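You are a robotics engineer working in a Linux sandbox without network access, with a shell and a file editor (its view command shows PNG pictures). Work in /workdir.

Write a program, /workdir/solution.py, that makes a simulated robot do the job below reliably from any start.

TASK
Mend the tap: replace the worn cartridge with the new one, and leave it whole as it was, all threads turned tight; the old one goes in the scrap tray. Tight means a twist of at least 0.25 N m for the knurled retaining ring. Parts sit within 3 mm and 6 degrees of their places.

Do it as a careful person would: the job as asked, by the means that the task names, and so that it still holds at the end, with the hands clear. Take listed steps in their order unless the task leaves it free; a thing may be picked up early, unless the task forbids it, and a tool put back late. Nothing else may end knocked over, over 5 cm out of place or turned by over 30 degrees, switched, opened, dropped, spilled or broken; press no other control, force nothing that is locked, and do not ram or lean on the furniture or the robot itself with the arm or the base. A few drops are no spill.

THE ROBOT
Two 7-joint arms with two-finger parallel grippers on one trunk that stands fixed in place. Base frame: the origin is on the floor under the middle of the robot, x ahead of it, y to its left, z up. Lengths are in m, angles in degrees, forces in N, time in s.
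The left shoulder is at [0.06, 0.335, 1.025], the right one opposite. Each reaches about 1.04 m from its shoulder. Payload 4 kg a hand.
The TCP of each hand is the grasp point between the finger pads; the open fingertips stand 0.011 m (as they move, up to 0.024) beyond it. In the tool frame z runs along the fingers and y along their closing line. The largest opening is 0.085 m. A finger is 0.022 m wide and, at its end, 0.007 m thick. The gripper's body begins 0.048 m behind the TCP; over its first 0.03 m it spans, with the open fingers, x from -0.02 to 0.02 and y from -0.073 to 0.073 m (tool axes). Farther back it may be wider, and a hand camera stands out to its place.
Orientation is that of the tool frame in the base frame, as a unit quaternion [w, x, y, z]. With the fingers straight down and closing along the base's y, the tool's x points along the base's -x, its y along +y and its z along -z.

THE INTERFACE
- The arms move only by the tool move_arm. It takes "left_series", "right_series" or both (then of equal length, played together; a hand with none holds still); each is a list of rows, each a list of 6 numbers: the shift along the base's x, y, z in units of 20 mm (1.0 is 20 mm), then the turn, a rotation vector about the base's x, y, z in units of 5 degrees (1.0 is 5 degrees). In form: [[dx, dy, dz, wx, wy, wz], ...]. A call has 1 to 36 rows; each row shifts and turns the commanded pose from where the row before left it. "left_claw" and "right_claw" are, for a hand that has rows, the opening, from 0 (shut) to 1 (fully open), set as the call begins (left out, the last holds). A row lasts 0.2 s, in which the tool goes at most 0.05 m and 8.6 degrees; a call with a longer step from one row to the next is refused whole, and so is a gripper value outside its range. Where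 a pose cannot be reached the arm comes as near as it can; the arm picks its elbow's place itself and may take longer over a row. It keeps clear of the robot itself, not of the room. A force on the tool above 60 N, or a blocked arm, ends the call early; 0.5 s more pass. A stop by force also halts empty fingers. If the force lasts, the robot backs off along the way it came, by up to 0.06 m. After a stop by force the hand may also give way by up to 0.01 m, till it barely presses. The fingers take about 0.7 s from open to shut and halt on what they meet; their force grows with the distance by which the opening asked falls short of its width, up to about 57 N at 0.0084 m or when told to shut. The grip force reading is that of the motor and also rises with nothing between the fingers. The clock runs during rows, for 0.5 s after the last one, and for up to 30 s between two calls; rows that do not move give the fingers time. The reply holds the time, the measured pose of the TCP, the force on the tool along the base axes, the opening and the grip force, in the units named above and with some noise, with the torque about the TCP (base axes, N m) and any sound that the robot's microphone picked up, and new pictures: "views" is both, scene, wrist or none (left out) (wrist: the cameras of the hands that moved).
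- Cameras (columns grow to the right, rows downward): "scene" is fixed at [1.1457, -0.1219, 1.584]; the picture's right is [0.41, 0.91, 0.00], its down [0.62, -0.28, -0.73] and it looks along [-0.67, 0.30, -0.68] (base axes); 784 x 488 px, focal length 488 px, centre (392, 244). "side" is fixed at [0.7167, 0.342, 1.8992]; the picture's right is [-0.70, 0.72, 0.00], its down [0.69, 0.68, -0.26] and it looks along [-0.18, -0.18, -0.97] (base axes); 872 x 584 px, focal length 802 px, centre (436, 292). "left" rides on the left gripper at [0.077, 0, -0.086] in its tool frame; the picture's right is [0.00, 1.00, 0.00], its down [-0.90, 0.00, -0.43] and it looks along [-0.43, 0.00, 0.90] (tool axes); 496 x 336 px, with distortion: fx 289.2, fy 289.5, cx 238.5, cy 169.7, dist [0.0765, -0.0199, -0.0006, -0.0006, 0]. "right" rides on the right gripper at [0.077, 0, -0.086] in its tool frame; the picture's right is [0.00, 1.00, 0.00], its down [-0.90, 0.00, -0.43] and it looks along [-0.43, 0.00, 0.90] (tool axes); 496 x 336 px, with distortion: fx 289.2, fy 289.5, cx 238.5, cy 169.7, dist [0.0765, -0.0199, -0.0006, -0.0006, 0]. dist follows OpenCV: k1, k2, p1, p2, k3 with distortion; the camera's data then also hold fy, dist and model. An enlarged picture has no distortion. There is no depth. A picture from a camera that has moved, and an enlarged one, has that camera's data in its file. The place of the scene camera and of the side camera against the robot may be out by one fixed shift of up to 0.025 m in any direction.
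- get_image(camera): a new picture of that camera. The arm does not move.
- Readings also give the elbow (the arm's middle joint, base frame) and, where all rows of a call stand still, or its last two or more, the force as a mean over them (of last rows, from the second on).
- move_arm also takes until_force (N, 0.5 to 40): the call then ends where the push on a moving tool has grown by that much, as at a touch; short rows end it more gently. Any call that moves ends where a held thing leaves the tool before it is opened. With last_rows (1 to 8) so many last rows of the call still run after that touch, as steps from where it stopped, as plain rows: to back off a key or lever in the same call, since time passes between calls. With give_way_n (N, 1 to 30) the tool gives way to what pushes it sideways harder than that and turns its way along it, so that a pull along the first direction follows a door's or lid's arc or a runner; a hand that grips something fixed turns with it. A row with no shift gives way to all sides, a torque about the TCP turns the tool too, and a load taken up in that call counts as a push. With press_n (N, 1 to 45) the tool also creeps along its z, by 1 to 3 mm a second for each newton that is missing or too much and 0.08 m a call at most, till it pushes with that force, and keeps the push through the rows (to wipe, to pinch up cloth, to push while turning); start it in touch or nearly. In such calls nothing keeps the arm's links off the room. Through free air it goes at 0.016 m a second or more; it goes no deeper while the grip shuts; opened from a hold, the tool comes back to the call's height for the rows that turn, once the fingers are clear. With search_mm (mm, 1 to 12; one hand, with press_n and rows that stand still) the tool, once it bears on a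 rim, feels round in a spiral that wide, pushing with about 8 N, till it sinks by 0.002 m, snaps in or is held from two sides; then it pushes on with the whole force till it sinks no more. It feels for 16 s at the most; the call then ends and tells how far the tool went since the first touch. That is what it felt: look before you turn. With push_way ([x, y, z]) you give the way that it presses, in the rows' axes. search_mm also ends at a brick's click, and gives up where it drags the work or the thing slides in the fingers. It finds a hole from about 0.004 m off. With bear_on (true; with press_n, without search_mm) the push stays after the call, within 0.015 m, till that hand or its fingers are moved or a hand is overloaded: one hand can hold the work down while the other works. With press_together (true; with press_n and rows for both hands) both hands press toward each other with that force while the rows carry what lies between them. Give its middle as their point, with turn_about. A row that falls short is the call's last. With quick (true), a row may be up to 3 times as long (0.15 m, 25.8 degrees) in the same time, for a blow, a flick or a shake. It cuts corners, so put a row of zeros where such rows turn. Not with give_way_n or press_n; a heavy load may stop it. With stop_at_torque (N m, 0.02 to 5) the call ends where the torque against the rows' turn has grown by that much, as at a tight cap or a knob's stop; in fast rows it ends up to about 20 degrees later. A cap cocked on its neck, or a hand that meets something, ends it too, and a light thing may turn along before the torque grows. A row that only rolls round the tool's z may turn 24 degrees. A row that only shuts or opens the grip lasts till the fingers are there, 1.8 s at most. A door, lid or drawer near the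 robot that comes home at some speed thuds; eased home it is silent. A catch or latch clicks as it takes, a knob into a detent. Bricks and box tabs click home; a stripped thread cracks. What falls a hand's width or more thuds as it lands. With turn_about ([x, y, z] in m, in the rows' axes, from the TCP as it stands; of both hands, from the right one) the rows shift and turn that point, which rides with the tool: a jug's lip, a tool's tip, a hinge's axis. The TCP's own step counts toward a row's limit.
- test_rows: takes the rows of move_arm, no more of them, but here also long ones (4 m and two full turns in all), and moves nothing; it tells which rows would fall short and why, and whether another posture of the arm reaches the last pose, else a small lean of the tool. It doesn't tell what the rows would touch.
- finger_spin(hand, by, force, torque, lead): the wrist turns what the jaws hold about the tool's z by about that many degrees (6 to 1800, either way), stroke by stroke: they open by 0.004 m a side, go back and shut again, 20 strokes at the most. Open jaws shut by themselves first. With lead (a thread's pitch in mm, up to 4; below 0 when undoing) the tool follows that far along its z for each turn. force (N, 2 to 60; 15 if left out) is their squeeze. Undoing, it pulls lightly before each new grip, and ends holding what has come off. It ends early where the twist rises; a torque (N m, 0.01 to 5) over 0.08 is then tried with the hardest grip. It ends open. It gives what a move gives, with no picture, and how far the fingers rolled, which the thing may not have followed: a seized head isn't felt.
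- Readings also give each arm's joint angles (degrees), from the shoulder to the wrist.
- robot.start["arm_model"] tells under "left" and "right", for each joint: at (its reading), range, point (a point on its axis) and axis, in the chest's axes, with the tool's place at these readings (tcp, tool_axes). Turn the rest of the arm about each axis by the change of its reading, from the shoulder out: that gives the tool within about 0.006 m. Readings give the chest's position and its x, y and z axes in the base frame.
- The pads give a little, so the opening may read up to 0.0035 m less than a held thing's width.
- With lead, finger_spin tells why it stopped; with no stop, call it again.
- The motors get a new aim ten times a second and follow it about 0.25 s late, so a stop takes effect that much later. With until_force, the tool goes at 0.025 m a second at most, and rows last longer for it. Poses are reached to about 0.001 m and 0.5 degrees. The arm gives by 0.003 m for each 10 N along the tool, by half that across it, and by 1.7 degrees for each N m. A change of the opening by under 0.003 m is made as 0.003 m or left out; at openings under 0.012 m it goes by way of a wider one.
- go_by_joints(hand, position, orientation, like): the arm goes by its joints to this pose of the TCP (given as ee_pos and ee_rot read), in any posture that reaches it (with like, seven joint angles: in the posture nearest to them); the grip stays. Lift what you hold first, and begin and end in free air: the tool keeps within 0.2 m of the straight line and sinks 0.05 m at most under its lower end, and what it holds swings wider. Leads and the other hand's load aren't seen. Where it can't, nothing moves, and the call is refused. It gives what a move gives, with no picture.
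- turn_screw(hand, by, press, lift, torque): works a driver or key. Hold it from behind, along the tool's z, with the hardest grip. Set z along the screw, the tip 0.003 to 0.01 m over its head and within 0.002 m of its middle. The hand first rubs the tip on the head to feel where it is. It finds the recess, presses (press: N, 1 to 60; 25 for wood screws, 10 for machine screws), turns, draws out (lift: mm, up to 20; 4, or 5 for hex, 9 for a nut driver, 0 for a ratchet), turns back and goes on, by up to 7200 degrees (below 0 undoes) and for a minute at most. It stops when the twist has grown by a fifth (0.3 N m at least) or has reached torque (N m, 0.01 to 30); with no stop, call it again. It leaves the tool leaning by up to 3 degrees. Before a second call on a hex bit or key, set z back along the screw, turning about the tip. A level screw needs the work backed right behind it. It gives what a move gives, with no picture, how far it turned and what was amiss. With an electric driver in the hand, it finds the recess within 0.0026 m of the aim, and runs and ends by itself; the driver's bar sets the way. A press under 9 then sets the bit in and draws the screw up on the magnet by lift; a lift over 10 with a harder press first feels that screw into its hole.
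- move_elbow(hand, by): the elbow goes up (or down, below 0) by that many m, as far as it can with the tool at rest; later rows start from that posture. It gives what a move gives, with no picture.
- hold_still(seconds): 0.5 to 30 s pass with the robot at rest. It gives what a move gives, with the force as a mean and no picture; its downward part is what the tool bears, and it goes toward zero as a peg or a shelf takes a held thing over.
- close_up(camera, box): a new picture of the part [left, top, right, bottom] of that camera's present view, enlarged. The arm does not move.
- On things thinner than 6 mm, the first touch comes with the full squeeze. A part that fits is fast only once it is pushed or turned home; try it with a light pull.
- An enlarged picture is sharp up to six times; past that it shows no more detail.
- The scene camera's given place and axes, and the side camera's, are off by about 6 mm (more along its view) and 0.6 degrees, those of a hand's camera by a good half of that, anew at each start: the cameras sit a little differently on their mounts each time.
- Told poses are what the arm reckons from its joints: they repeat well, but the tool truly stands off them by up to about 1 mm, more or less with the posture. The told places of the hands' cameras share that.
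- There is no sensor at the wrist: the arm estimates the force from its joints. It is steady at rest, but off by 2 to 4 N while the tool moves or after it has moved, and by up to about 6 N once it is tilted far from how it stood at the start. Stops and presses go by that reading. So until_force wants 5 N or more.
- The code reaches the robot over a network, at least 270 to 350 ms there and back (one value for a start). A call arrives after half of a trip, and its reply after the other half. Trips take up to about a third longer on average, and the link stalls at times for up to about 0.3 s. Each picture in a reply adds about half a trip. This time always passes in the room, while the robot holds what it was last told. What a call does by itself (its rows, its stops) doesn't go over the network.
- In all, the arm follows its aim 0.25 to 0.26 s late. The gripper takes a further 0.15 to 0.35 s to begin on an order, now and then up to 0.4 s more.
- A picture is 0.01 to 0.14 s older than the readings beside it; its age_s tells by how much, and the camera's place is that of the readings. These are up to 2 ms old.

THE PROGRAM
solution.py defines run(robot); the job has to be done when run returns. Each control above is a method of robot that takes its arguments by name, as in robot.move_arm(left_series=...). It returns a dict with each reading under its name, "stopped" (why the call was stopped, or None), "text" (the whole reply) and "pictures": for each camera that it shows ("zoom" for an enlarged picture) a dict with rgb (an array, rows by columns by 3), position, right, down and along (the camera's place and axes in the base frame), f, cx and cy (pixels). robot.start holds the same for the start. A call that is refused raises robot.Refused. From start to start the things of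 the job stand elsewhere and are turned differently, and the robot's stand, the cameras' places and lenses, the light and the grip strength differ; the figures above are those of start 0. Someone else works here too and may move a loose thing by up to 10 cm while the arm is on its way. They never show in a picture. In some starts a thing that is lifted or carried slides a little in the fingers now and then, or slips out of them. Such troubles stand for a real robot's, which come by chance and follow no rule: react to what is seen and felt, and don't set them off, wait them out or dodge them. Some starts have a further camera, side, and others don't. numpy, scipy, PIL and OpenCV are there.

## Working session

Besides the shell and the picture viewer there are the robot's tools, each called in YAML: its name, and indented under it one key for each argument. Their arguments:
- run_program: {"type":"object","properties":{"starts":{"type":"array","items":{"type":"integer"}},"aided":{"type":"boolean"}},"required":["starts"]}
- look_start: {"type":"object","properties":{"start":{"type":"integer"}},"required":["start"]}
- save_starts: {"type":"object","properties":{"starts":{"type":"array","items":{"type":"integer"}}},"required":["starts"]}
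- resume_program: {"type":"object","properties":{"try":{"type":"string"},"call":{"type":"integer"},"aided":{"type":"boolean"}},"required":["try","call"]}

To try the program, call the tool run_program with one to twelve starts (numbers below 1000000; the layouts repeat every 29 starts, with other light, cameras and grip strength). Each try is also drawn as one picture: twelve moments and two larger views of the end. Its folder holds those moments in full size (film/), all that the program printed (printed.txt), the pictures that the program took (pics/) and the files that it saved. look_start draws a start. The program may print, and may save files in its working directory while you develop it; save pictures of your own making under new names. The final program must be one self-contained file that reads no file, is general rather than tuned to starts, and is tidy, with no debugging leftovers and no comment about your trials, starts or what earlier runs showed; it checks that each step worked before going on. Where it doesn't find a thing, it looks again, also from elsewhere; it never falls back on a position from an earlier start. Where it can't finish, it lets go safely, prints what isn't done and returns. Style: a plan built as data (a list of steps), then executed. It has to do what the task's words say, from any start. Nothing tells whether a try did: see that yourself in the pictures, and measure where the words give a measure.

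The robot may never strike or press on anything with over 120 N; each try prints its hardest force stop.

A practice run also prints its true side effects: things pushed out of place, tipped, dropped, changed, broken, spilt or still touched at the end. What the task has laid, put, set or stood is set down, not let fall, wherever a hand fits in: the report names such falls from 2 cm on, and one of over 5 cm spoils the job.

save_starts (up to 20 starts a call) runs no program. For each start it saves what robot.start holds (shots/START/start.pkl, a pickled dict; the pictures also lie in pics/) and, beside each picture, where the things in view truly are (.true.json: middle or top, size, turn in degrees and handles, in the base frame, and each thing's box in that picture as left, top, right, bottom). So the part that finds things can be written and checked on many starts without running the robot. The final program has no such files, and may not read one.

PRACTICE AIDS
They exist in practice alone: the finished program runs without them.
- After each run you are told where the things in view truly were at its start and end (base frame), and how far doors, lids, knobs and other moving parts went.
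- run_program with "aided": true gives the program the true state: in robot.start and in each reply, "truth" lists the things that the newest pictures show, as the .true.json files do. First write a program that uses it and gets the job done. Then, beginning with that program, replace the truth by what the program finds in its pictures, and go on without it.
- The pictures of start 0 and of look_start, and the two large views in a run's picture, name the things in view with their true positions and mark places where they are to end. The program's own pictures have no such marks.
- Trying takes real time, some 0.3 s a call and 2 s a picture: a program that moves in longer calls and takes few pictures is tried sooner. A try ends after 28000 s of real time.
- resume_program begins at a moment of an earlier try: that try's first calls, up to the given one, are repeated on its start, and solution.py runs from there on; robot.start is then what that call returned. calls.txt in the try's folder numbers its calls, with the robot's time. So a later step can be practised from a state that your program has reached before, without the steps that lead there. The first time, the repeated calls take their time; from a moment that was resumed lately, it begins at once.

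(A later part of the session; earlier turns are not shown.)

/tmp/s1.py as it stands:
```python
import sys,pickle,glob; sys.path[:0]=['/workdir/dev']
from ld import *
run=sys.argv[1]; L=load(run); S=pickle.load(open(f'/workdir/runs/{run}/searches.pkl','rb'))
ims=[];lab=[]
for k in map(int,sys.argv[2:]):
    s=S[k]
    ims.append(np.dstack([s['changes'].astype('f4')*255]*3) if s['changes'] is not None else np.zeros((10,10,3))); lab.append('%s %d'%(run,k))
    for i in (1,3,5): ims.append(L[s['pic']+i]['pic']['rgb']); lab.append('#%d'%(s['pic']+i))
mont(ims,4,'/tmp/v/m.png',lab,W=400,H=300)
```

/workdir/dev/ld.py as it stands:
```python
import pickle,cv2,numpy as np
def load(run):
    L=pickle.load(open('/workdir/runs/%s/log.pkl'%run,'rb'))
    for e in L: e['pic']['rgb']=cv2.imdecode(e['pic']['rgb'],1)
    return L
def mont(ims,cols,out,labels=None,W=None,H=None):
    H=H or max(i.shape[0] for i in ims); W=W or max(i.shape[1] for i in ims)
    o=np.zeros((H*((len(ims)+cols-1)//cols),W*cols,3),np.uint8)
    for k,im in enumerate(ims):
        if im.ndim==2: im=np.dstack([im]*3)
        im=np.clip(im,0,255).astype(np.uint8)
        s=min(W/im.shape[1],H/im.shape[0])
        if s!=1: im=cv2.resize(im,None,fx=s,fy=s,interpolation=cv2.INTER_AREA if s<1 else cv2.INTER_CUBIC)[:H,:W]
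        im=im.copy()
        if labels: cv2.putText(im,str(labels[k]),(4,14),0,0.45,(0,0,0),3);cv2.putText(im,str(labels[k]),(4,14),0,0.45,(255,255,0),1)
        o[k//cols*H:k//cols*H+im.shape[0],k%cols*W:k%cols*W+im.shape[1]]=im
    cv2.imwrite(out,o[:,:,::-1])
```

run_program:
  starts: [35,38,39,40,42,45]
  aided: true

```text
start 35: the program ran to its end; ended at 1118 s after 457 calls; force stops 0; side effects: none; picture: runs/032_start35/film.png
truly, at the start (base frame, m): new cartridge middle [0.554, 0.126, 0.885], turned 150.0 degrees; knurled retaining ring middle [0.595, 0.27, 0.962], turned -90.0 degrees; mixer handle middle [0.595, 0.291, 0.991], turned -90.0 degrees; mixer tap scrap top [0.596, 0.015, 0.854], turned -82.0 degrees; scrap tray middle [0.596, 0.015, 0.864], turned -82.0 degrees; mixer tap middle [0.58, 0.321, 0.912], turned -90.0 degrees; vice jaw middle [0.82, -0.071, 0.931], slid to 0.03 (shut 0.0, open 0.06)
truly, at the end (base frame, m): new cartridge middle [0.554, 0.126, 0.885], turned 150.0 degrees; knurled retaining ring middle [0.595, 0.27, 0.962], turned -90.0 degrees; mixer handle middle [0.574, 0.373, 0.87], turned 79.0 degrees; worn cartridge middle [0.595, 0.27, 0.963], turned -90.0 degrees; mixer tap scrap top [0.596, 0.015, 0.854], turned -82.0 degrees
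truly, parts that move: vice jaw slides from 0 (shut) to 60 (open) mm: 30 at the start, 30 to 30 on the way, 30 at the end; handles drawer slides from 0 (shut) to 359 (open) mm: 0 at the start, 0 to 0 on the way, 0 at the end; appliance tester switch turns from 0 (shut) to 24 (open) degrees: -0 at the start, -0 to -0 on the way, -0 at the end; appliance test button slides from 0 (shut) to 4 (open) mm: -0 at the start, -0 to -0 on the way, -0 at the end; vice handle turns from 0 (shut) to 3600 (open) degrees: 1800 at the start, 1800 to 1800 on the way, 1800 at the end; heat gun switch turns from 0 (shut) to 24 (open) degrees: -0 at the start, -0 to -0 on the way, -0 at the end; abrasives drawer slides from 0 (shut) to 359 (open) mm: 0 at the start, 0 to 0 on the way, 0 at the end
pull the handle off: dropped on purpose
pull the handle off: the fingers met something on their way behind the handle
pull the handle off: the handle is not to be seen
pull the handle off: the fingers met something on their way behind the handle
pull the handle off: the fingers met something on their way behind the handle
pull the handle off: the handle is not to be seen
pull the handle off: the fingers met something on their way behind the handle
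not done: pull the handle off; unscrew the ring; put the worn cartridge in the scrap tray; put the new cartridge in; set the ring on; screw the ring down; tighten the ring; set the handle on; press the handle home; take the hands clear

start 38: the program ran to its end; ended at 856 s after 412 calls; force stops 0; side effects: none; picture: runs/032_start38/film.png
truly, at the start (base frame, m): new cartridge middle [0.636, -0.357, 0.885], turned -103.0 degrees; knurled retaining ring middle [0.645, -0.23, 0.962], turned -90.0 degrees; mixer handle middle [0.645, -0.209, 0.991], turned -90.0 degrees; mixer tap scrap top [0.643, -0.497, 0.854], turned -83.0 degrees; water hammer damper middle [0.59, 0.205, 0.896], turned -90.0 degrees; mixer tap middle [0.63, -0.179, 0.912], turned -90.0 degrees; damper holder middle [0.59, 0.205, 0.858], turned -90.0 degrees; green handwheel middle [0.585, 0.278, 0.861], turned -90.0 degrees; stop end middle [0.685, 0.23, 0.866], turned -90.0 degrees; spotlight with spliced lead middle [0.801, -0.081, 0.88], turned -86.0 degrees
truly, at the end (base frame, m): new cartridge middle [0.644, -0.23, 0.963], turned 20.0 degrees; knurled retaining ring middle [0.736, -0.322, 0.86], turned 78.0 degrees; mixer handle middle [0.657, 0.037, 0.867], turned 164.0 degrees; worn cartridge middle [0.649, -0.487, 0.872], turned -105.0 degrees; mixer tap scrap top [0.643, -0.498, 0.854], turned -83.0 degrees
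truly, parts that move: handles drawer slides from 0 (shut) to 359 (open) mm: 0 at the start, 0 to 0 on the way, 0 at the end; vice jaw slides from 0 (shut) to 60 (open) mm: 30 at the start, 30 to 30 on the way, 30 at the end; appliance tester switch turns from 0 (shut) to 24 (open) degrees: -0 at the start, -0 to -0 on the way, -0 at the end; appliance test button slides from 0 (shut) to 4 (open) mm: -0 at the start, -0 to -0 on the way, -0 at the end; vice handle turns from 0 (shut) to 3600 (open) degrees: 1800 at the start, 1800 to 1800 on the way, 1800 at the end; heat gun switch turns from 0 (shut) to 24 (open) degrees: -0 at the start, -0 to -0 on the way, -0 at the end; odds drawer slides from 0 (shut) to 133 (open) mm: 0 at the start, 0 to 0 on the way, 0 at the end; abrasives drawer slides from 0 (shut) to 359 (open) mm: 0 at the start, 0 to 0 on the way, 0 at the end
unscrew the ring: dropped on purpose
put the worn cartridge in the scrap tray: it slipped out of the fingers
put the new cartridge in: dropped on purpose
set the ring on: it slipped out of the fingers
set the ring on: the arm does not get to its pose
set the ring on: the arm does not get to its pose
set the ring on: the arm does not get to its pose
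set the ring on: the arm does not get to its pose
set the ring on: the arm does not get to its pose
set the ring on: the arm does not get to its pose
not done: set the ring on; screw the ring down; tighten the ring; set the handle on; press the handle home; take the hands clear

start 39: the program ran to its end; ended at 2685 s after 1173 calls; force stops 0; side effects: mixer tap lever was dropped, not set down; mixer tap ring was dropped, not set down; picture: runs/032_start39/film.png
truly, at the start (base frame, m): new cartridge middle [0.452, -0.307, 0.885], turned -41.0 degrees; knurled retaining ring middle [0.545, -0.18, 0.962], turned -90.0 degrees; mixer handle middle [0.545, -0.159, 0.991], turned -90.0 degrees; mixer tap scrap top [0.541, -0.434, 0.854], turned -77.0 degrees; mixer tap middle [0.53, -0.129, 0.912], turned -90.0 degrees; water hammer damper middle [0.49, 0.255, 0.896], turned -90.0 degrees; spotlight with spliced lead middle [0.701, -0.031, 0.88], turned -86.0 degrees; damper holder middle [0.49, 0.255, 0.858], turned -90.0 degrees; stop end middle [0.585, 0.28, 0.866], turned -90.0 degrees; green handwheel middle [0.485, 0.328, 0.861], turned -90.0 degrees; scrap tray middle [0.541, -0.434, 0.864], turned -77.0 degrees; appliance valve middle [0.578, 0.341, 0.881], turned -65.0 degrees
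truly, at the end (base frame, m): new cartridge middle [0.546, -0.18, 0.963], turned -174.0 degrees; knurled retaining ring middle [0.545, -0.18, 0.962], turned 160.0 degrees; mixer handle middle [0.531, -0.041, 0.866], turned 94.0 degrees; worn cartridge middle [0.547, -0.427, 0.872], turned 79.0 degrees; mixer tap scrap top [0.547, -0.428, 0.854], turned -77.0 degrees; yellow handwheel middle [0.485, 0.46, 0.861], turned -90.0 degrees
truly, parts that move: handles drawer slides from 0 (shut) to 359 (open) mm: 0 at the start, 0 to 0 on the way, 0 at the end; vice jaw slides from 0 (shut) to 60 (open) mm: 30 at the start, 30 to 30 on the way, 30 at the end; appliance tester switch turns from 0 (shut) to 24 (open) degrees: -0 at the start, -0 to -0 on the way, -0 at the end; appliance test button slides from 0 (shut) to 4 (open) mm: -0 at the start, -0 to -0 on the way, -0 at the end; vice handle turns from 0 (shut) to 3600 (open) degrees: 1800 at the start, 1800 to 1800 on the way, 1800 at the end; heat gun switch turns from 0 (shut) to 24 (open) degrees: -0 at the start, -0 to -0 on the way, -0 at the end; abrasives drawer slides from 0 (shut) to 359 (open) mm: 0 at the start, 0 to 0 on the way, 0 at the end; hinges drawer slides from 0 (shut) to 359 (open) mm: 0 at the start, 0 to 0 on the way, 0 at the end
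pull the handle off: dropped on purpose
unscrew the ring: dropped on purpose
put the worn cartridge in the scrap tray: dropped on purpose
put the new cartridge in: dropped on purpose
put the new cartridge in: the fingers met something on their way to the new cartridge
put the new cartridge in: the fingers met something on their way to the new cartridge
set the ring on: dropped on purpose
the ring holds a twist of 0.59 N m
set the handle on: dropped on purpose
set the handle on: it slipped out of the fingers
set the handle on: the handle is not to be seen
set the handle on: the handle is not to be seen
set the handle on: the handle is not to be seen
set the handle on: the fingers cannot get at the handle
set the handle on: the fingers cannot get at the handle
not done: set the handle on; press the handle home; take the hands clear

start 40: the program ran to its end; ended at 1242 s after 565 calls; force stops 0; side effects: none; picture: runs/032_start40/film.png
truly, at the start (base frame, m): new cartridge middle [0.584, 0.036, 0.885], turned -158.0 degrees; knurled retaining ring middle [0.595, 0.17, 0.962], turned -90.0 degrees; mixer handle middle [0.595, 0.191, 0.991], turned -90.0 degrees; mixer tap scrap top [0.588, -0.104, 0.854], turned -113.0 degrees; scrap tray middle [0.588, -0.104, 0.864], turned -113.0 degrees; mixer tap middle [0.58, 0.221, 0.912], turned -90.0 degrees
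truly, at the end (base frame, m): new cartridge middle [0.603, 0.162, 0.963], turned 94.0 degrees; knurled retaining ring middle [0.602, 0.162, 0.962], turned -88.0 degrees; mixer handle middle [0.605, 0.182, 0.991], turned -96.0 degrees; worn cartridge middle [0.587, -0.101, 0.871], turned -130.0 degrees; mixer tap scrap top [0.588, -0.104, 0.854], turned -113.0 degrees; water hammer damper middle [0.54, 0.605, 0.896], turned -90.0 degrees
truly, parts that move: handles drawer slides from 0 (shut) to 359 (open) mm: 0 at the start, 0 to 0 on the way, 0 at the end; vice jaw slides from 0 (shut) to 60 (open) mm: 30 at the start, 30 to 30 on the way, 30 at the end; appliance tester switch turns from 0 (shut) to 24 (open) degrees: -0 at the start, -0 to -0 on the way, -0 at the end; appliance test button slides from 0 (shut) to 4 (open) mm: -0 at the start, -0 to -0 on the way, -0 at the end; vice handle turns from 0 (shut) to 3600 (open) degrees: 1800 at the start, 1800 to 1800 on the way, 1800 at the end; heat gun switch turns from 0 (shut) to 24 (open) degrees: -0 at the start, -0 to -0 on the way, -0 at the end; abrasives drawer slides from 0 (shut) to 359 (open) mm: 0 at the start, 0 to 0 on the way, 0 at the end
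pull the handle off: dropped on purpose
put the worn cartridge in the scrap tray: dropped on purpose
put the new cartridge in: dropped on purpose
set the ring on: dropped on purpose
the ring holds a twist of 0.56 N m

start 42: the program ran to its end; ended at 1981 s after 860 calls; force stops 0; side effects: none; picture: runs/032_start42/film.png
truly, at the start (base frame, m): new cartridge middle [0.529, -0.45, 0.885], turned 68.0 degrees; knurled retaining ring middle [0.595, -0.23, 0.962], turned -90.0 degrees; mixer handle middle [0.595, -0.209, 0.991], turned -90.0 degrees; mixer tap scrap top [0.649, -0.511, 0.854], turned -160.0 degrees; mixer tap middle [0.58, -0.179, 0.912], turned -90.0 degrees; water hammer damper middle [0.54, 0.205, 0.896], turned -90.0 degrees; scrap tray middle [0.649, -0.511, 0.864], turned -160.0 degrees; damper holder middle [0.54, 0.205, 0.858], turned -90.0 degrees
truly, at the end (base frame, m): new cartridge middle [0.595, -0.23, 0.963], turned 84.0 degrees; knurled retaining ring middle [0.595, -0.23, 0.962], turned 48.0 degrees; mixer handle middle [0.595, -0.209, 0.991], turned -90.0 degrees; worn cartridge middle [0.649, -0.506, 0.872], turned 167.0 degrees; mixer tap scrap top [0.646, -0.508, 0.854], turned -158.0 degrees
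truly, parts that move: handles drawer slides from 0 (shut) to 359 (open) mm: 0 at the start, 0 to 0 on the way, 0 at the end; vice jaw slides from 0 (shut) to 60 (open) mm: 30 at the start, 30 to 30 on the way, 30 at the end; appliance tester switch turns from 0 (shut) to 24 (open) degrees: -0 at the start, -0 to -0 on the way, -0 at the end; appliance test button slides from 0 (shut) to 4 (open) mm: -0 at the start, -0 to -0 on the way, -0 at the end; vice handle turns from 0 (shut) to 3600 (open) degrees: 1800 at the start, 1800 to 1800 on the way, 1800 at the end; wedges drawer slides from 0 (shut) to 133 (open) mm: 0 at the start, 0 to 0 on the way, 0 at the end; heat gun switch turns from 0 (shut) to 24 (open) degrees: -0 at the start, -0 to -0 on the way, -0 at the end; odds drawer slides from 0 (shut) to 133 (open) mm: 0 at the start, 0 to 0 on the way, 0 at the end
pull the handle off: dropped on purpose
pull the handle off: the handle is not to be seen
pull the handle off: the handle is not to be seen
unscrew the ring: dropped on purpose
put the worn cartridge in the scrap tray: dropped on purpose
put the new cartridge in: dropped on purpose
put the new cartridge in: the fingers met something on their way to the new cartridge
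the ring holds a twist of 0.46 N m

start 45: the program ran to its end; ended at 3170 s after 1355 calls; force stops 0; side effects: pencil was pushed out of place; picture: runs/032_start45/film.png
truly, at the start (base frame, m): new cartridge middle [0.56, -0.002, 0.885], turned 27.0 degrees; knurled retaining ring middle [0.612, 0.124, 0.962], turned -135.0 degrees; mixer handle middle [0.626, 0.139, 0.991], turned -135.0 degrees; mixer tap scrap top [0.417, -0.065, 0.854], turned -170.0 degrees; scrap tray middle [0.417, -0.065, 0.864], turned -170.0 degrees; vice jaw middle [0.53, -0.277, 0.931], slid to 0.03 (shut 0.0, open 0.06); vice handle middle [0.471, -0.335, 0.925], turned to 1800.0 degrees (shut 0.0, open 3600.0); mixer tap middle [0.637, 0.171, 0.912], turned -135.0 degrees; flat pencil middle [0.673, -0.007, 0.853], turned -127.0 degrees
truly, at the end (base frame, m): new cartridge middle [0.611, 0.124, 0.963], turned 103.0 degrees; knurled retaining ring middle [0.612, 0.124, 0.962], turned -106.0 degrees; mixer handle middle [0.689, -0.045, 0.866], turned 48.0 degrees; worn cartridge middle [0.418, -0.065, 0.89], turned -168.0 degrees; mixer tap scrap top [0.417, -0.067, 0.854], turned -170.0 degrees; vice handle middle [0.471, -0.335, 0.925], turned to 1800.0 degrees (shut 0.0, open 3600.0); vice jaw middle [0.53, -0.277, 0.931], slid to 0.03 (shut 0.0, open 0.06)
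truly, parts that move: vice jaw slides from 0 (shut) to 60 (open) mm: 30 at the start, 30 to 30 on the way, 30 at the end; vice handle turns from 0 (shut) to 3600 (open) degrees: 1800 at the start, 1800 to 1800 on the way, 1800 at the end; handles drawer slides from 0 (shut) to 359 (open) mm: 0 at the start, 0 to 0 on the way, 0 at the end; appliance tester switch turns from 0 (shut) to 24 (open) degrees: -0 at the start, -0 to -0 on the way, -0 at the end; appliance test button slides from 0 (shut) to 4 (open) mm: -0 at the start, -0 to -0 on the way, -0 at the end; heat gun switch turns from 0 (shut) to 24 (open) degrees: -0 at the start, -0 to -0 on the way, -0 at the end; abrasives drawer slides from 0 (shut) to 359 (open) mm: 0 at the start, 0 to 0 on the way, 0 at the end
pull the handle off: it slipped out of the fingers
pull the handle off: it slipped out of the fingers
pull the handle off: the fingers met something on their way to the handle
pull the handle off: the handle does not come to rest at the right height
pull the handle off: the handle does not come to rest at the right height
unscrew the ring: dropped on purpose
set the ring on: dropped on purpose
the ring holds a twist of 0.48 N m
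set the handle on: dropped on purpose
set the handle on: the fingers met something on their way to the handle
set the handle on: the handle is no longer where it was seen
set the handle on: the fingers met something on their way behind the handle
set the handle on: the fingers met something on their way behind the handle
set the handle on: the handle is no longer where it was seen
set the handle on: the handle is no longer where it was seen
not done: set the handle on; press the handle home; take the hands clear
```

```bash
cd /workdir && cat > dev/ev.sh <<'EOF'
#!/bin/sh
# events of a trace: drops, searches, choices, troubles
grep -E "^#|left the tool|REFUSED" /workdir/runs/$1/trace.txt | grep -vE "^# (done|tap True|grasp|route|mount|tray cover|STEP recover|held|STEP (find|measure|screw|tighten|press|stand))" | sed -E 's/^[0-9]+ t[0-9]+ move_arm.*-> (\[[^]]*\]).*left the tool.*/# SLIP \1/; s/\[[0-9.]+, -?[0-9.]+, [0-9.]+\] tilt/tilt/; s/^# //; s/ cartridge//g' | cut -c1-${2:-170}
EOF
sh dev/ev.sh 032_start35; echo; sh dev/ev.sh 032_start38 | tail -32
```

```text
find new [0.85] tilt 0.0 err [0.9, -0.5, -0.3] true tilt 0 
STEP put_aside handle after call 33
find handle [0.79] tilt 0.0 err [-0.1, -0.7, -0.6] true tilt 0 yaw err -1.2 over seat -0.3
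pin  handle [0.83] tilt 0.0 err [-0.3, -0.1, -0.6] true tilt 0 yaw err -0.4 over seat -0.3
place handle tilt 0 inland 0.154 reach 0.60 room 0.082 crowd 0.000
DROP at [0.609, 0.541, 1.02]
pull the handle off: dropped on purpose
STEP put_aside handle after call 50
make_out handle at [0.114, 0.015] 0.42 30s tilt 87.6 err [0.9, 17.4, -21.9] true tilt 90 yaw err -12.3 [(0.42, 87), (0.28, 122), (0.26, 143)]
make_out handle at [0.074, 0.045] 0.43 37s tilt 89.6 err [0.8, -4.7, -13.6] true tilt 90 yaw err -179.0 [(0.43, 89), (0.26, 79), (0.26, 150)]
choice handle [0.1, 0.028, 0.007] NONE
pull the handle off: the fingers met something on their way behind the handle
STEP put_aside handle after call 102
find handle [0.22] None 
make_out_on_tap handle at  0.29 22s tilt 41.5 err [12.7, -100.3, 134.2] true tilt 90 yaw err -155.8 [(0.29, 41), (0.22, 32), (0.22, 35)]
make_out handle at [0.108, 0.016] 0.36 29s tilt 82.5 err [-0.8, -4.6, -9.9] true tilt 90 yaw err -170.3 [(0.36, 82), (0.27, 163), (0.25, 150)]
make_out handle at [0.158, 0.02] 0.26 36s tilt 100.5 err [0.7, 12.6, -7.5] true tilt 90 yaw err -12.0 [(0.26, 100), (0.24, 138), (0.24, 95)]
make_out handle at [0.072, 0.052] 0.30 35s tilt 98.5 err [-0.1, -19.6, -7.1] true tilt 90 yaw err 24.5 [(0.31, 82), (0.3, 98), (0.22, 167)]
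pull the handle off: the handle is not to be seen
STEP put_aside handle after call 169
make_out_on_tap handle at  0.26 26s tilt 43.1 err [6.8, -128.0, 108.2] true tilt 90 yaw err -22.5 [(0.26, 43), (0.21, 30), (0.21, 43)]
make_out handle at [0.11, 0.016] 0.44 31s tilt 82.7 err [-0.7, -4.7, -9.2] true tilt 90 yaw err -171.6 [(0.44, 82), (0.31, 85), (0.28, 140)]
make_out handle at [0.07, 0.046] 0.35 38s tilt 90.8 err [1.6, -5.9, -16.8] true tilt 90 yaw err 179.7 [(0.35, 90), (0.33, 78), (0.31, 106)]
make_out handle at [0.16, 0.02] 0.34 42s tilt 117.6 err [-1.9, 21.0, -9.5] true tilt 90 yaw err -11.7 [(0.34, 117), (0.24, 151), (0.22, 123)]
choice handle [0.1, 0.03, 0.012] NONE
pull the handle off: the fingers met something on their way behind the handle
STEP put_aside handle after call 241
find handle [0.26] None 
make_out_on_tap handle at  0.22 21s tilt 33.1 err [8.5, -132.1, 111.1] true tilt 90 yaw err -16.0 [(0.22, 33), (0.22, 23), (0.21, 30)]
make_out handle at [0.11, 0.016] 0.32 30s tilt 88.4 err [1.5, -13.9, -4.2] true tilt 90 yaw err -164.8 [(0.32, 88), (0.29, 160), (0.27, 143)]
make_out handle at [0.07, 0.047] 0.40 38s tilt 91.4 err [1.2, -5.4, -14.5] true tilt 90 yaw err 178.9 [(0.4, 91), (0.3, 105), (0.28, 85)]
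make_out handle at [0.16, 0.02] 0.35 36s tilt 117.4 err [-2.1, 21.1, -9.7] true tilt 90 yaw err -11.5 [(0.35, 117), (0.26, 141), (0.24, 107)]
choice handle [0.099, 0.028, 0.006] NONE
pull the handle off: the fingers met something on their way behind the handle
STEP put_aside handle after call 317
find handle [0.3] None 
make_out_on_tap handle at  0.28 22s tilt 32.8 err [24.3, -132.2, 110.4] true tilt 90 yaw err 33.2 [(0.28, 32), (0.21, 32), (0.2, 48)]
make_out handle at [0.11, 0.014] 0.35 30s tilt 86.1 err [-1.0, 8.8, -22.1] true tilt 90 yaw err -42.6 [(0.35, 86), (0.26, 143), (0.25, 91)]
make_out handle at [0.074, 0.05] 0.30 31s tilt 95.9 err [2.9, -17.9, -9.3] true tilt 90 yaw err 170.8 [(0.31, 95), (0.31, 82), (0.22, 164)]
make_out handle at [0.158, 0.03] 0.28 31s tilt 112.2 err [3.2, 39.1, -13.0] true tilt 90 yaw err 166.2 [(0.28, 112), (0.28, 172), (0.23, 33)]
pull the handle off: the handle is not to be seen
STEP put_aside handle after call 384
make_out_on_tap handle at  0.24 21s tilt 43.9 err [19.2, -129.1, 107.4] true tilt 90 yaw err 25.2 [(0.24, 43), (0.21, 33), (0.21, 30)]
make_out handle at [0.11, 0.016] 0.32 24s tilt 87.1 err [-0.6, 9.0, -21.4] true tilt 90 yaw err -22.0 [(0.32, 87), (0.27, 144), (0.25, 150)]
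make_out handle at [0.07, 0.046] 0.45 31s tilt 89.8 err [0.8, -5.5, -14.2] true tilt 90 yaw err -179.3 [(0.45, 89), (0.39, 76), (0.3, 89)]
make_out handle at [0.16, 0.02] 0.36 33s tilt 117.6 err [0.2, 20.4, -9.6] true tilt 90 yaw err 4.2 [(0.36, 117), (0.27, 103), (0.25, 152)]
choice handle [0.099, 0.029, 0.006] NONE
pull the handle off: the fingers met something on their way behind the handle
not done: pull the handle off; unscrew the ring; put the worn in the scrap tray; put the new in; set the ring on; screw the ring down; tighten the ring; set the handle on

choice new [-0.127, 0.009, 0.032] twist 0 lean 0 crowd 0.030
pin  new [0.83] tilt 0.0 err [-1.2, -0.5, 0.4] true tilt 0 
DROP at [0.669, -0.334, 1.028]
put the new in: dropped on purpose
STEP set_on new after call 237
make_out new at [-0.154, 0.004] 0.84 30s tilt 78.2 err [-0.5, -0.7, 0.2] true tilt 78 [(0.84, 78), (0.35, 109), (0.27, 146)]
choice new [-0.17, 0.005, 0.023] twist -95 lean -22 crowd 0.042
pin  new [0.89] tilt 78.4 err [-0.2, -0.6, 0.2] true tilt 78 
place new tilt 0 inland 0.078 reach 0.58 room 0.056 crowd 0.003
find new [0.85] tilt 0.0 err [-1.2, -0.4, -0.6] true tilt 0 
choice new [0.156, 0.07, 0.031] twist -40 lean 0 crowd 0.010
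pin  new [0.83] tilt 0.0 err [-0.8, -0.4, -0.5] true tilt 0 
find new [0.79] tilt 0.0 err [-0.1, -0.3, 2.0] true tilt 0 over seat 1.8
STEP set_on ring after call 315
find ring [0.71] tilt 0.0 err [-0.6, -0.6, 0.1] true tilt 0 
choice ring [-0.164, -0.091, 0.009] twist 0 lean 6 crowd 0.001
pin  ring [0.76] tilt 0.0 err [-0.7, -0.6, 0.2] true tilt 0 
SLIP [0.7322, -0.3943, 0.9334]
set the ring on: it slipped out of the fingers
STEP set_on ring after call 329
set the ring on: the arm does not get to its pose
STEP set_on ring after call 342
set the ring on: the arm does not get to its pose
STEP set_on ring after call 355
set the ring on: the arm does not get to its pose
STEP set_on ring after call 368
set the ring on: the arm does not get to its pose
STEP set_on ring after call 381
set the ring on: the arm does not get to its pose
STEP set_on ring after call 395
set the ring on: the arm does not get to its pose
not done: set the ring on; screw the ring down; tighten the ring; set the handle on; press the handle home; take the hands clear
```

```bash
cd /workdir && grep -A16 "after call 329" runs/032_start38/trace.txt | cut -c1-260; echo; grep -B12 "behind the handle" runs/032_start35/trace.txt | head -13 | cut -c1-260; python /tmp/s1.py 032_start35 0 1 3
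```

```text
# STEP set_on ring after call 329
330 t692 move_elbo by=0.2 -> [0.7324, -0.3944, 1.0651] y174.9 l9.9 F[0.1, 1.0, 0.1] Tz0.09 w0.0708 g0 j3 -37 ['right hand out of reach, approached as far as the arm can: row 1']
331 t696 move_arm series=[-98.7, 194.6, 62.4, 2.9, -3.8, -105.0] claw=1.0 -> [0.6329, -0.1995, 1.1284] y69.3 l10.5 F[0.2, 1.3, 0.5] Tz0.22 w0.0852 g0 j3 -22 
332 get_image right [pic 110]
333 t698 move_arm series=[19.5, -60.0, -59.6, 23.4, 6.0, 35.6] claw=1.0 -> [0.6519, -0.2599, 1.0691] y105.5 l13.7 F[1.3, -1.1, 0.6] Tz0.24 w0.0852 g0 j3 -46 
334 get_image right [pic 111]
335 t701 move_elbo by=0.2 -> [0.6519, -0.2596, 1.069] y105.4 l13.6 F[0.5, -0.3, 1.2] Tz0.18 w0.0852 g0 j3 -25 ['right hand out of reach, approached as far as the arm can: row 1']
336 t704 move_arm series=[-6.1, 29.1, 28.4, -10.9, -13.4, 84.0] claw=1.0 -> [0.646, -0.2307, 1.0974] y-170.1 l0.4 F[1.4, 0.6, -0.5] Tz0.06 w0.0852 g0 j3 -47 
337 get_image right [pic 112]
338 t707 move_elbo by=0.2 -> [0.6458, -0.2309, 1.0976] y-170.2 l0.4 F[0.4, -1.1, -0.1] Tz0.09 w0.0852 g0 j3 -34 ['right hand out of reach, approached as far as the arm can: row 1']
339 t709 move_arm series=[1.7, -29.8, -29.5, 14.9, -8.9, 84.7] claw=1.0 -> [0.6442, -0.2375, 1.0891] y-150.7 l3.0 F[-0.5, -0.5, -0.5] Tz0.21 w0.0852 g0 j3 -100 ['right hand out of reach, approached as far as the arm can: row 3 (row 3: joint 6, 7 at its end (1 
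340 t710 move_arm series=[3.3, -23.2, -21.0, 11.4, -8.4, 65.1] claw=1.0 -> [0.643, -0.2373, 1.0882] y-150.2 l3.6 F[0.3, -0.1, 0.6] Tz0.22 w0.0852 g0 j3 -100 ['right hand out of reach, approached as far as the arm can: row 1 (row 1: joint 6, 7 at its end (1 is 
341 t711 move_arm series=[4.5, -23.4, -20.1, 10.9, -8.8, 64.6] claw=1.0 -> [0.643, -0.2373, 1.088] y-149.1 l3.6 F[-0.8, 0.5, 0.0] Tz0.21 w0.0852 g0 j3 -102 ['right hand out of reach, approached as far as the arm can: row 1 (row 1: joint 6, 7 at its end (1 is a
# set the ring on: the arm does not get to its pose
# STEP recover after call 341
342 t713 move_arm series=[0.0, 0.0, 0.0, 0.0, 0.0, 0.0] claw=1.0 -> [0.643, -0.2373, 1.0882] y-149.1 l3.6 F[-0.9, 0.4, 0.0] Tz0.19 w0.0852 g0 j3 -102 
# STEP set_on ring after call 342

89 get_image left [pic 45]
90 close_up left [pic 46]
91 t212 move_arm series=[-52.8, 55.8, 0.0, -7.4, -0.8, 99.8] claw=1.0 -> [0.5389, 0.4003, 1.0802] y-78.8 l15.2 F[0.2, 1.7, 1.6] Tz0.02 w0.0853 g0 j3 26 
92 get_image left [pic 47]
93 close_up left [pic 48]
# make_out handle at [0.074, 0.045] 0.43 37s [0.589, 0.3514, 0.8719] tilt 89.6 err [0.8, -4.7, -13.6] true tilt 90 yaw err -179.0 [(0.43, 89), (0.26, 79), (0.26, 150)]
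# choice handle [0.1, 0.028, 0.007] NONE
94 t227 move_arm series=[-35.1, 22.8, -15.0, 33.5, -43.7, -44.0] claw=0.0 -> [0.5037, 0.4221, 1.0657] y-133.3 l39.6 F[3.3, 0.7, 2.2] Tz-0.13 w0.0000 g49 j3 19 
95 t230 move_arm series=[-0.0, -0.0, -166.8, 0.0, 0.0, -0.0] -> [0.5042, 0.4226, 0.8976] y-133.3 l39.4 F[1.8, 0.4, 2.6] Tz0.04 w0.0000 g49 j3 31 
96 t233 move_arm force=7 series=[38.6, 0.0, -46.0, 0.0, -0.0, -0.0] -> [0.5249, 0.4222, 0.8752] y-133.3 l39.6 F[2.5, 0.0, 2.9] Tz-0.01 w0.0000 g50 j3 32 
97 t234 move_arm force=7 series=[16.7, 1.1, -23.2, -0.0, -0.4, 0.0] -> [0.5241, 0.4228, 0.8751] y-133.2 l39.6 F[2.5, 0.6, 1.9] Tz0.00 w0.0000 g50 j3 32 
98 t236 move_arm series=[0.0, 0.0, 3.0, 0.0, 0.0, 0.0] -> [0.5242, 0.4234, 0.8771] y-133.3 l39.7 F[3.3, 0.2, -1.1] Tz0.03 w0.0000 g50 j3 32 
# pull the handle off: the fingers met something on their way behind the handle
```

```bash
cd /workdir && for s in 39 40 42 45; do echo "=== $s"; sh dev/ev.sh 032_start$s 150 | grep -vE "^(pin|find) .*true tilt 0|^STEP" ; done | cut -c1-150 | sed -n 1,200p
```

```text
=== 39
place handle [-0.164, -0.076, 0.025] tilt 0 inland 0.206 reach 0.56 room 0.048 crowd 0.003
DROP at [0.619, -0.263, 0.994]
pull the handle off: dropped on purpose
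make_out handle at [-0.072, -0.02] 0.64 34s tilt 178.9 err [0.3, -0.5, 0.1] true tilt 180 yaw err -0.6 [(0.64, 178), (0.37, 1), (0.27, 18)]
choice handle [-0.071, 0.0, 0.02] twist 84 lean 50 crowd 0.075
pin  handle [0.85] tilt 178.5 err [0.1, -0.1, -1.7] true tilt 180 yaw err -0.6 
place handle tilt 90 inland 0.090 reach 0.66 room 0.062 crowd 0.024
find handle [0.33] None 
make_out handle at [0.314, 0.035] 0.51 29s tilt 87.2 err [-1.4, 0.4, -2.0] true tilt 90 yaw err 1.8 [(0.51, 87), (0.34, 154), (0.29, 4)]
make_out handle at [0.358, 0.011] 0.30 30s tilt 88.6 err [8.2, 3.9, -10.3] true tilt 90 yaw err 177.8 [(0.3, 88), (0.26, 91), (0.25, 118)]
make_out handle at [0.356, 0.063] 0.27 34s tilt 122.8 err [2.4, 15.2, 6.8] true tilt 90 yaw err -24.6 [(0.27, 122), (0.23, 93), (0.22, 80)]
find handle [0.62] tilt 87.6 err [1.5, 2.8, -4.7] true tilt 90 yaw err 1.7 
choice handle [0.338, 0.029, 0.011] twist -87 lean 50 crowd 0.004
pin  handle [0.63] tilt 89.7 err [-0.1, -1.0, -3.9] true tilt 90 yaw err 0.6 
place handle tilt 0 inland 0.124 reach 0.62 room 0.066 crowd 0.008
place ring [-0.164, -0.091, 0.009] tilt 0 inland 0.206 reach 0.58 room 0.055 crowd 0.000
DROP at [0.612, -0.202, 1.038]
unscrew the ring: dropped on purpose
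make_out_on_tap ring at  0.29 21s tilt 3.3 err [-111.7, 20.2, 106.4] true tilt 0 [(0.29, 3), (0.27, 44), (0.23, 38)]
make_out ring at [-0.022, -0.117] 0.81 30s tilt 0.4 err [0.8, -0.2, 0.7] true tilt 0 [(0.81, 0), (0.46, 179)]
choice ring [-0.021, -0.11, 0.009] twist 0 lean 12 crowd 0.033
place ring [-0.164, -0.09, 0.009] tilt 0 inland 0.206 reach 0.58 room 0.055 crowd 0.001
DROP at [0.546, -0.415, 1.006]
put the worn in the scrap tray: dropped on purpose
make_out worn at [-0.266, -0.015] 0.79 33s tilt 78.4 err [0.5, -0.8, 0.8] true tilt 78 [(0.79, 78), (0.31, 144), (0.28, 116)]
choice worn [-0.283, -0.014, 0.027] twist -72 lean 0 crowd 0.067
find worn [0.74] tilt 78.6 err [0.6, -0.5, 0.8] true tilt 78 
choice worn [-0.282, -0.014, 0.027] twist -72 lean 0 crowd 0.067
pin  worn [0.85] tilt 78.6 err [0.5, -0.7, 0.8] true tilt 78 
choice new [-0.127, 0.094, 0.032] twist 0 lean 0 crowd 0.033
DROP at [0.607, -0.268, 1.052]
put the new in: dropped on purpose
make_out new at [-0.144, -0.007] 0.78 27s tilt 90.0 err [0.2, -1.0, 0.0] true tilt 90 [(0.78, 90), (0.4, 90), (0.28, 142)]
choice new [-0.157, 0.003, 0.017] twist 54 lean 2 crowd 0.047
pin  new [0.87] tilt 90.4 err [0.2, -0.7, 1.0] true tilt 90 
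put the new in: the fingers met something on their way to the new
find new [0.79] tilt 90.5 err [0.4, -0.5, 0.9] true tilt 90 
choice new [-0.157, 0.003, 0.018] twist -127 lean -34 crowd 0.089
pin  new [0.87] tilt 90.4 err [-0.1, -0.8, 0.3] true tilt 90 
put the new in: the fingers met something on their way to the new
find new [0.8] tilt 90.3 err [0.4, -0.8, 0.9] true tilt 90 
choice new [-0.157, 0.003, 0.018] twist -127 lean 34 crowd 0.040
SHOVED new
make_out new at [-0.124, -0.033] 0.81 25s tilt 90.2 err [0.8, -0.9, 0.6] true tilt 90 [(0.81, 90), (0.42, 89), (0.28, 143)]
choice new [-0.141, -0.028, 0.017] twist 66 lean 2 crowd 0.015
pin  new [0.84] tilt 90.1 err [0.8, -0.5, 1.2] true tilt 90 
place new [-0.004, -0.204, 0.017] tilt 90 inland 0.218 reach 0.71 room 0.054 crowd 0.003
find new [0.79] tilt 90.4 err [0.1, 0.2, 1.4] true tilt 90 
choice new [-0.005, -0.203, 0.017] twist 122 lean -34 crowd 0.025
pin  new [0.89] tilt 90.2 err [0.4, -0.5, 0.7] true tilt 90 
place new tilt 0 inland 0.220 reach 0.65 room 0.060 crowd 0.003
choice new [0.172, -0.075, 0.031] twist 0 lean 0 crowd 0.000
choice ring [-0.165, -0.091, 0.009] twist 0 lean 0 crowd 0.000
DROP at [0.554, -0.184, 1.04]
set the ring on: dropped on purpose
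make_out_on_tap ring at  0.31 16s tilt 6.8 err [-87.8, 16.3, 106.7] true tilt 180 [(0.31, 6)]
make_out ring at [-0.014, -0.103] 0.78 29s tilt 179.9 err [0.3, -0.7, 0.5] true tilt 180 [(0.78, 179), (0.52, 5)]
choice ring [-0.017, -0.087, 0.011] twist 0 lean -2 crowd 0.011
pin  ring [0.74] tilt 178.4 err [0.8, -0.2, 1.7] true tilt 180 
place ring [-0.164, -0.091, 0.011] tilt 180 inland 0.206 reach 0.58 room 0.056 crowd 0.000
find ring [0.79] tilt 178.2 err [0.4, -0.6, -0.0] true tilt 177 
choice ring [-0.165, -0.092, 0.011] twist 0 lean 2 crowd 0.000
pin  ring [0.75] tilt 178.3 err [0.5, -0.7, 0.5] true tilt 177 
place ring [-0.148, -0.091, 0.011] tilt 180 inland 0.222 reach 0.58 room 0.052 crowd 0.001
place ring [-0.132, -0.059, 0.011] tilt 180 inland 0.206 reach 0.55 room 0.042 crowd 0.004
place ring [-0.18, -0.09, 0.011] tilt 180 inland 0.190 reach 0.58 room 0.047 crowd 0.004
find ring [0.78] tilt 178.3 err [0.6, -0.2, 0.9] true tilt 180 
choice ring [-0.181, -0.089, 0.011] twist 0 lean -2 crowd 0.000
pin  ring [0.72] tilt 178.2 err [0.8, -0.2, 1.7] true tilt 180 
place ring [-0.148, -0.091, 0.011] tilt 180 inland 0.222 reach 0.58 room 0.058 crowd 0.000
place ring [-0.148, -0.043, 0.011] tilt 180 inland 0.190 reach 0.53 room 0.039 crowd 0.003
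find ring [0.76] tilt 178.6 err [-0.2, -1.9, 1.0] true tilt 179 
choice ring [-0.15, -0.042, 0.011] twist 60 lean -34 crowd 0.038
pin  ring [0.77] tilt 179.3 err [1.0, 0.4, 2.3] true tilt 179 
place ring [-0.18, -0.106, 0.025] tilt 90 inland 0.190 reach 0.59 room 0.035 crowd 0.052
find ring [0.45] None 
make_out ring at [-0.186, -0.108] 0.69 30s tilt 90.2 err [0.7, -0.5, -0.1] true tilt 90 [(0.69, 90), (0.3, 149), (0.27, 89)]
choice ring [-0.183, -0.108, 0.025] twist -91 lean -34 crowd 0.084
pin  ring [0.81] tilt 89.7 err [0.6, -1.7, 0.8] true tilt 90 
place ring [-0.132, -0.075, 0.009] tilt 0 inland 0.222 reach 0.56 room 0.042 crowd 0.055
place ring tilt 0 inland 0.220 reach 0.66 room 0.058 crowd 0.069
choice ring [0.188, -0.076, 0.008] twist 0 lean 0 crowd 0.003
the ring holds a twist of 0.59 N m
choice handle [0.247, 0.015, 0.025] twist 23 lean 0 crowd 0.000
DROP at [0.546, -0.18, 1.043]
set the handle on: dropped on purpose
make_out_on_tap handle at  0.68 17s tilt 49.5 err [0.4, -0.4, -0.3] true tilt 50 yaw err -1.6 [(0.68, 49), (0.23, 36), (0.23, 10)]
pin  handle [0.78] tilt 49.5 err [0.3, -1.0, 0.3] true tilt 50 yaw err 0.2 over seat 12.2
place handle tilt 0 inland 0.154 reach 0.65 room 0.078 crowd 0.001
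choice handle [0.264, -0.017, 0.025] twist 4 lean -6 crowd 0.005
SLIP [0.5471, 0.0733, 0.9603]
set the handle on: it slipped out of the fingers
make_out handle at [0.156, 0.013] 0.33 30s tilt 82.8 err [14.7, -8.6, -0.8] true tilt 90 yaw err -118.4 [(0.35, 96), (0.33, 82), (0.3, 85)]
make_out handle at [-0.05, -0.149] 0.30 37s tilt 92.0 err [165.7, -149.5, 2.5] true tilt 90 yaw err 167.7 [(0.3, 92), (0.24, 90), (0.22, 85)]
make_out handle at [0.014, -0.173] 0.28 37s tilt 92.0 err [182.9, -130.7, -2.6] true tilt 90 yaw err 169.9 [(0.34, 91), (0.25, 111), (0.24, 67)]
make_out handle at [0.11, -0.007] 0.29 34s tilt 102.6 err [15.3, -27.5, -0.5] true tilt 90 yaw err -22.0 [(0.35, 102), (0.29, 101), (0.28, 78)]
set the handle on: the handle is not to be seen
make_out handle at [0.156, 0.013] 0.33 29s tilt 102.1 err [13.1, -12.4, -9.2] true tilt 90 yaw err -27.3 [(0.37, 97), (0.33, 102), (0.31, 146)]
make_out handle at [-0.05, -0.149] 0.29 36s tilt 82.3 err [167.3, -202.9, -5.9] true tilt 90 yaw err 166.2 [(0.29, 82), (0.27, 94), (0.24, 89)]
make_out handle at [0.014, -0.173] 0.27 31s tilt 92.2 err [183.5, -128.7, -1.0] true tilt 90 yaw err 168.0 [(0.33, 92), (0.24, 67), (0.23, 79)]
make_out handle at [0.11, -0.007] 0.30 30s tilt 102.8 err [15.2, -26.2, -2.1] true tilt 90 yaw err -20.3 [(0.36, 102), (0.33, 86), (0.29, 78)]
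set the handle on: the handle is not to be seen
make_out handle at [0.156, 0.013] 0.35 25s tilt 83.2 err [14.8, -12.3, -0.1] true tilt 90 yaw err -45.2 [(0.35, 83), (0.34, 94), (0.3, 86)]
make_out handle at [-0.05, -0.149] 0.29 30s tilt 92.0 err [165.6, -151.0, 3.6] true tilt 90 yaw err 167.4 [(0.29, 91), (0.23, 91), (0.22, 106)]
make_out handle at [0.014, -0.173] 0.27 28s tilt 92.1 err [183.7, -127.4, -0.0] true tilt 90 yaw err 167.4 [(0.34, 92), (0.32, 95), (0.25, 68)]
make_out handle at [0.11, -0.007] 0.33 30s tilt 102.9 err [14.8, -26.2, -3.9] true tilt 90 yaw err -21.5 [(0.36, 102), (0.31, 75), (0.29, 107)]
set the handle on: the handle is not to be seen
make_out handle at [0.156, 0.013] 0.39 26s tilt 99.9 err [13.6, -10.7, -7.7] true tilt 90 yaw err -43.9 [(0.39, 99), (0.32, 82), (0.29, 86)]
make_out handle at [-0.05, -0.149] 0.30 37s tilt 92.0 err [165.6, -150.6, 2.7] true tilt 90 yaw err 167.5 [(0.3, 91), (0.23, 91), (0.2, 85)]
make_out handle at [0.014, -0.173] 0.29 37s tilt 92.3 err [183.1, -130.6, -3.5] true tilt 90 yaw err 170.9 [(0.36, 92), (0.25, 77), (0.21, 100)]
make_out handle at [0.11, -0.007] 0.33 33s tilt 76.7 err [15.9, -35.9, 16.9] true tilt 90 yaw err -5.6 [(0.33, 76), (0.32, 101), (0.31, 107)]
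choice handle [0.129, -0.006, 0.006] NONE
set the handle on: the fingers cannot get at the handle
find handle [0.41] None 
make_out handle at [0.152, 0.013] 0.41 29s tilt 99.7 err [13.5, -13.1, -7.1] true tilt 90 yaw err -34.9 [(0.41, 99), (0.31, 82), (0.28, 148)]
make_out handle at [-0.052, -0.149] 0.30 34s tilt 108.6 err [193.6, -197.8, 18.3] true tilt 90 yaw err 164.5 [(0.34, 108), (0.3, 92), (0.22, 91)]
make_out handle at [-0.206, 0.036] 0.34 35s tilt 61.6 err [1.1, -348.5, 10.5] true tilt 90 yaw err 103.5 [(0.34, 61), (0.3, 63), (0.29, 108)]
make_out handle at [-0.006, -0.169] 0.32 38s tilt 94.1 err [165.8, -147.0, -1.8] true tilt 90 yaw err 165.6 [(0.33, 111), (0.32, 94), (0.29, 99)]
choice handle [0.126, -0.006, 0.007] NONE
set the handle on: the fingers cannot get at the handle
not done: set the handle on; press the handle home; take the hands clear
=== 40
place handle tilt 0 inland 0.154 reach 0.59 room 0.080 crowd 0.000
DROP at [0.646, 0.396, 1.024]
pull the handle off: dropped on purpose
make_out handle at [0.164, -0.029] 0.36 30s tilt 117.4 err [19.2, -26.3, -12.7] true tilt 0 yaw err -68.3 [(0.36, 117), (0.31, 119), (0.3, 94)]
make_out handle at [0.178, 0.019] 0.60 38s tilt 2.7 err [-0.3, 0.8, -2.2] true tilt 0 yaw err 2.0 [(0.6, 2), (0.28, 164), (0.25, 132)]
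make_out handle at [0.074, 0.052] 0.06 36s tilt 82.8 err [-77.6, -139.5, 6.7] true tilt 0 yaw err -78.0 [(0.34, 82), (0.22, 119), (0.21, 139)]
choice handle [0.169, -0.012, 0.024] twist -20 lean 30 crowd 0.071
place handle tilt 0 inland 0.186 reach 0.58 room 0.057 crowd 0.002
place ring tilt 0 inland 0.238 reach 0.63 room 0.058 crowd 0.011
DROP at [0.696, 0.091, 1.055]
put the worn in the scrap tray: dropped on purpose
make_out worn at [-0.007, -0.069] 0.77 37s tilt 90.2 err [0.1, -0.1, -1.7] true tilt 90 [(0.77, 90), (0.44, 89), (0.28, 138)]
find worn [0.76] tilt 90.2 err [0.0, -0.4, -1.1] true tilt 90 
choice worn [-0.004, -0.087, 0.018] twist -75 lean 18 crowd 0.146
pin  worn [0.82] tilt 90.2 err [0.2, -0.5, -1.0] true tilt 90 
choice new [-0.126, 0.008, 0.032] twist -40 lean 0 crowd 0.028
DROP at [0.584, 0.037, 0.996]
put the new in: dropped on purpose
make_out new at [-0.031, 0.059] 0.00 34s tilt 142.7 err [71.5, 110.3, 7.8] true tilt 90 [(0.0, 142), (0.0, 141), (0.0, 121)]
make_out new at [-0.169, 0.114] 0.83 35s tilt 90.0 err [-0.5, -0.4, -1.8] true tilt 90 [(0.83, 90), (0.24, 151), (0.22, 171)]
choice new [-0.164, 0.122, 0.018] twist -17 lean 2 crowd 0.046
pin  new [0.89] tilt 90.1 err [0.1, -0.7, -1.3] true tilt 90 
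place new tilt 90 inland 0.090 reach 0.51 room 0.078 crowd 0.000
find new [0.87] tilt 90.2 err [-0.3, -0.3, -1.3] true tilt 90 
choice new [0.334, 0.094, 0.018] twist 28 lean 2 crowd 0.000
pin  new [0.88] tilt 90.4 err [0.0, -0.1, -0.8] true tilt 90 
place new tilt 90 inland 0.062 reach 0.45 room 0.060 crowd 0.003
find new [0.8] tilt 90.0 err [0.0, 0.6, -1.0] true tilt 90 
choice new [0.17, 0.112, 0.018] twist 94 lean -34 crowd 0.008
pin  new [0.91] tilt 90.2 err [0.1, 0.1, -2.0] true tilt 90 
place new [-0.132, -0.08, 0.032] tilt 0 inland 0.222 reach 0.69 room 0.062 crowd 0.003
choice new [-0.133, -0.078, 0.032] twist 0 lean 6 crowd 0.000
choice ring [0.155, -0.071, 0.009] twist 0 lean 0 crowd 0.017
DROP at [0.689, 0.309, 1.014]
set the ring on: dropped on purpose
make_out ring at [0.149, -0.07] 0.82 24s tilt 0.6 err [0.3, 0.1, -1.3] true tilt 0 [(0.82, 0), (0.43, 178), (0.33, 18)]
choice ring [0.152, -0.072, 0.009] twist 0 lean -6 crowd 0.007
the ring holds a twist of 0.56 N m
choice handle [0.247, -0.012, 0.025] twist 121 lean -6 crowd 0.000
=== 42
place handle [-0.164, -0.044, 0.025] tilt 0 inland 0.190 reach 0.58 room 0.052 crowd 0.006
DROP at [0.617, -0.396, 0.936]
pull the handle off: dropped on purpose
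make_out handle at [-0.202, 0.018] 0.62 35s tilt 126.1 err [-0.5, -1.2, 0.2] true tilt 128 yaw err 2.9 [(0.62, 126), (0.43, 54), (0.33, 47)]
choice handle [-0.213, 0.042, 0.035] twist 29 lean 2 crowd 0.023
pin  handle [0.73] tilt 126.9 err [-1.4, -0.8, -0.9] true tilt 128 yaw err 0.1 
place handle tilt 90 inland 0.090 reach 0.66 room 0.080 crowd 0.010
find handle [0.24] None 
make_out handle at [0.322, 0.019] 0.35 30s tilt 77.8 err [0.4, -3.1, -0.1] true tilt 88 yaw err -10.4 [(0.35, 77), (0.25, 160), (0.24, 170)]
make_out handle at [0.366, 0.043] 0.22 31s tilt 92.8 err [-7.2, 23.8, -21.7] true tilt 88 yaw err 171.6 [(0.22, 92), (0.21, 95), (0.2, 160)]
make_out handle at [0.418, 0.041] 0.11 35s tilt 159.9 err [-25.4, 126.5, -13.4] true tilt 88 yaw err 114.5 [(0.36, 166), (0.27, 161), (0.27, 159)]
make_out handle at [-0.238, 0.096] 0.12 37s tilt 156.9 err [-51.2, -533.8, -26.2] true tilt 88 yaw err 128.2 [(0.3, 156), (0.22, 87), (0.21, 87)]
pull the handle off: the handle is not to be seen
make_out handle at [0.324, 0.021] 0.56 31s tilt 88.4 err [-0.9, 0.9, 0.2] true tilt 88 yaw err 56.3 [(0.56, 88), (0.28, 95), (0.24, 156)]
make_out handle at [0.368, 0.045] 0.21 36s tilt 166.2 err [8.7, -5.4, -13.9] true tilt 88 yaw err -24.3 [(0.21, 166), (0.2, 80), (0.2, 93)]
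make_out handle at [0.418, 0.043] 0.14 35s tilt 92.3 err [-41.5, 124.6, -32.9] true tilt 88 yaw err 158.5 [(0.36, 166), (0.3, 159), (0.28, 92)]
make_out handle at [-0.238, 0.096] 0.14 46s tilt 94.4 err [-53.0, -549.7, -38.3] true tilt 88 yaw err 109.4 [(0.26, 94), (0.24, 92), (0.21, 88)]
choice handle [0.335, 0.027, 0.04] twist -88 lean 2 crowd 0.000
pin  handle [0.59] tilt 87.2 err [-1.8, -0.2, -0.3] true tilt 88 yaw err -18.6 
place handle [-0.148, -0.06, 0.041] tilt 90 inland 0.206 reach 0.60 room 0.058 crowd 0.001
find handle [0.57] tilt 88.5 err [-0.5, -0.3, 0.5] true tilt 88 yaw err -13.4 
find handle [0.39] None 
make_out handle at [-0.154, -0.068] 0.26 34s tilt 157.8 err [-9.4, 23.3, -17.1] true tilt 88 yaw err 141.9 [(0.26, 157), (0.25, 150), (0.21, 160)]
make_out handle at [-0.238, 0.096] 0.12 36s tilt 94.5 err [-142.9, -76.3, -41.2] true tilt 88 yaw err -42.0 [(0.27, 85), (0.24, 94), (0.23, 157)]
pull the handle off: the handle is not to be seen
make_out handle at [-0.154, -0.068] 0.47 31s tilt 85.1 err [-0.5, -0.6, 0.0] true tilt 88 yaw err -9.4 [(0.47, 85), (0.26, 150), (0.25, 170)]
make_out handle at [-0.24, 0.096] 0.13 37s tilt 157.7 err [-142.7, -54.6, -28.4] true tilt 88 yaw err 119.6 [(0.31, 157), (0.3, 170), (0.28, 94)]
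make_out handle at [-0.362, -0.14] 0.03 37s tilt 84.3 err [77.7, -202.2, -28.7] true tilt 88 yaw err -157.8 [(0.21, 86), (0.21, 160), (0.21, 115)]
choice handle [-0.148, -0.06, 0.041] twist -29 lean 46 crowd 0.017
pin  handle [0.54] tilt 85.1 err [-0.5, 0.2, 0.9] true tilt 88 yaw err 6.1 
place handle tilt 0 inland 0.154 reach 0.66 room 0.075 crowd 0.004
place ring [-0.148, -0.06, 0.009] tilt 0 inland 0.206 reach 0.60 room 0.058 crowd 0.000
DROP at [0.665, -0.265, 1.04]
unscrew the ring: dropped on purpose
make_out_on_tap ring at  0.31 20s tilt 38.4 err [-158.1, 8.8, 105.7] true tilt 8 [(0.31, 38), (0.3, 40), (0.28, 24)]
make_out ring at [-0.014, -0.157] 0.68 30s tilt 7.9 err [-0.8, -0.3, 0.1] true tilt 8 [(0.68, 7), (0.45, 177)]
choice ring [-0.013, -0.162, 0.012] twist 0 lean 6 crowd 0.024
```

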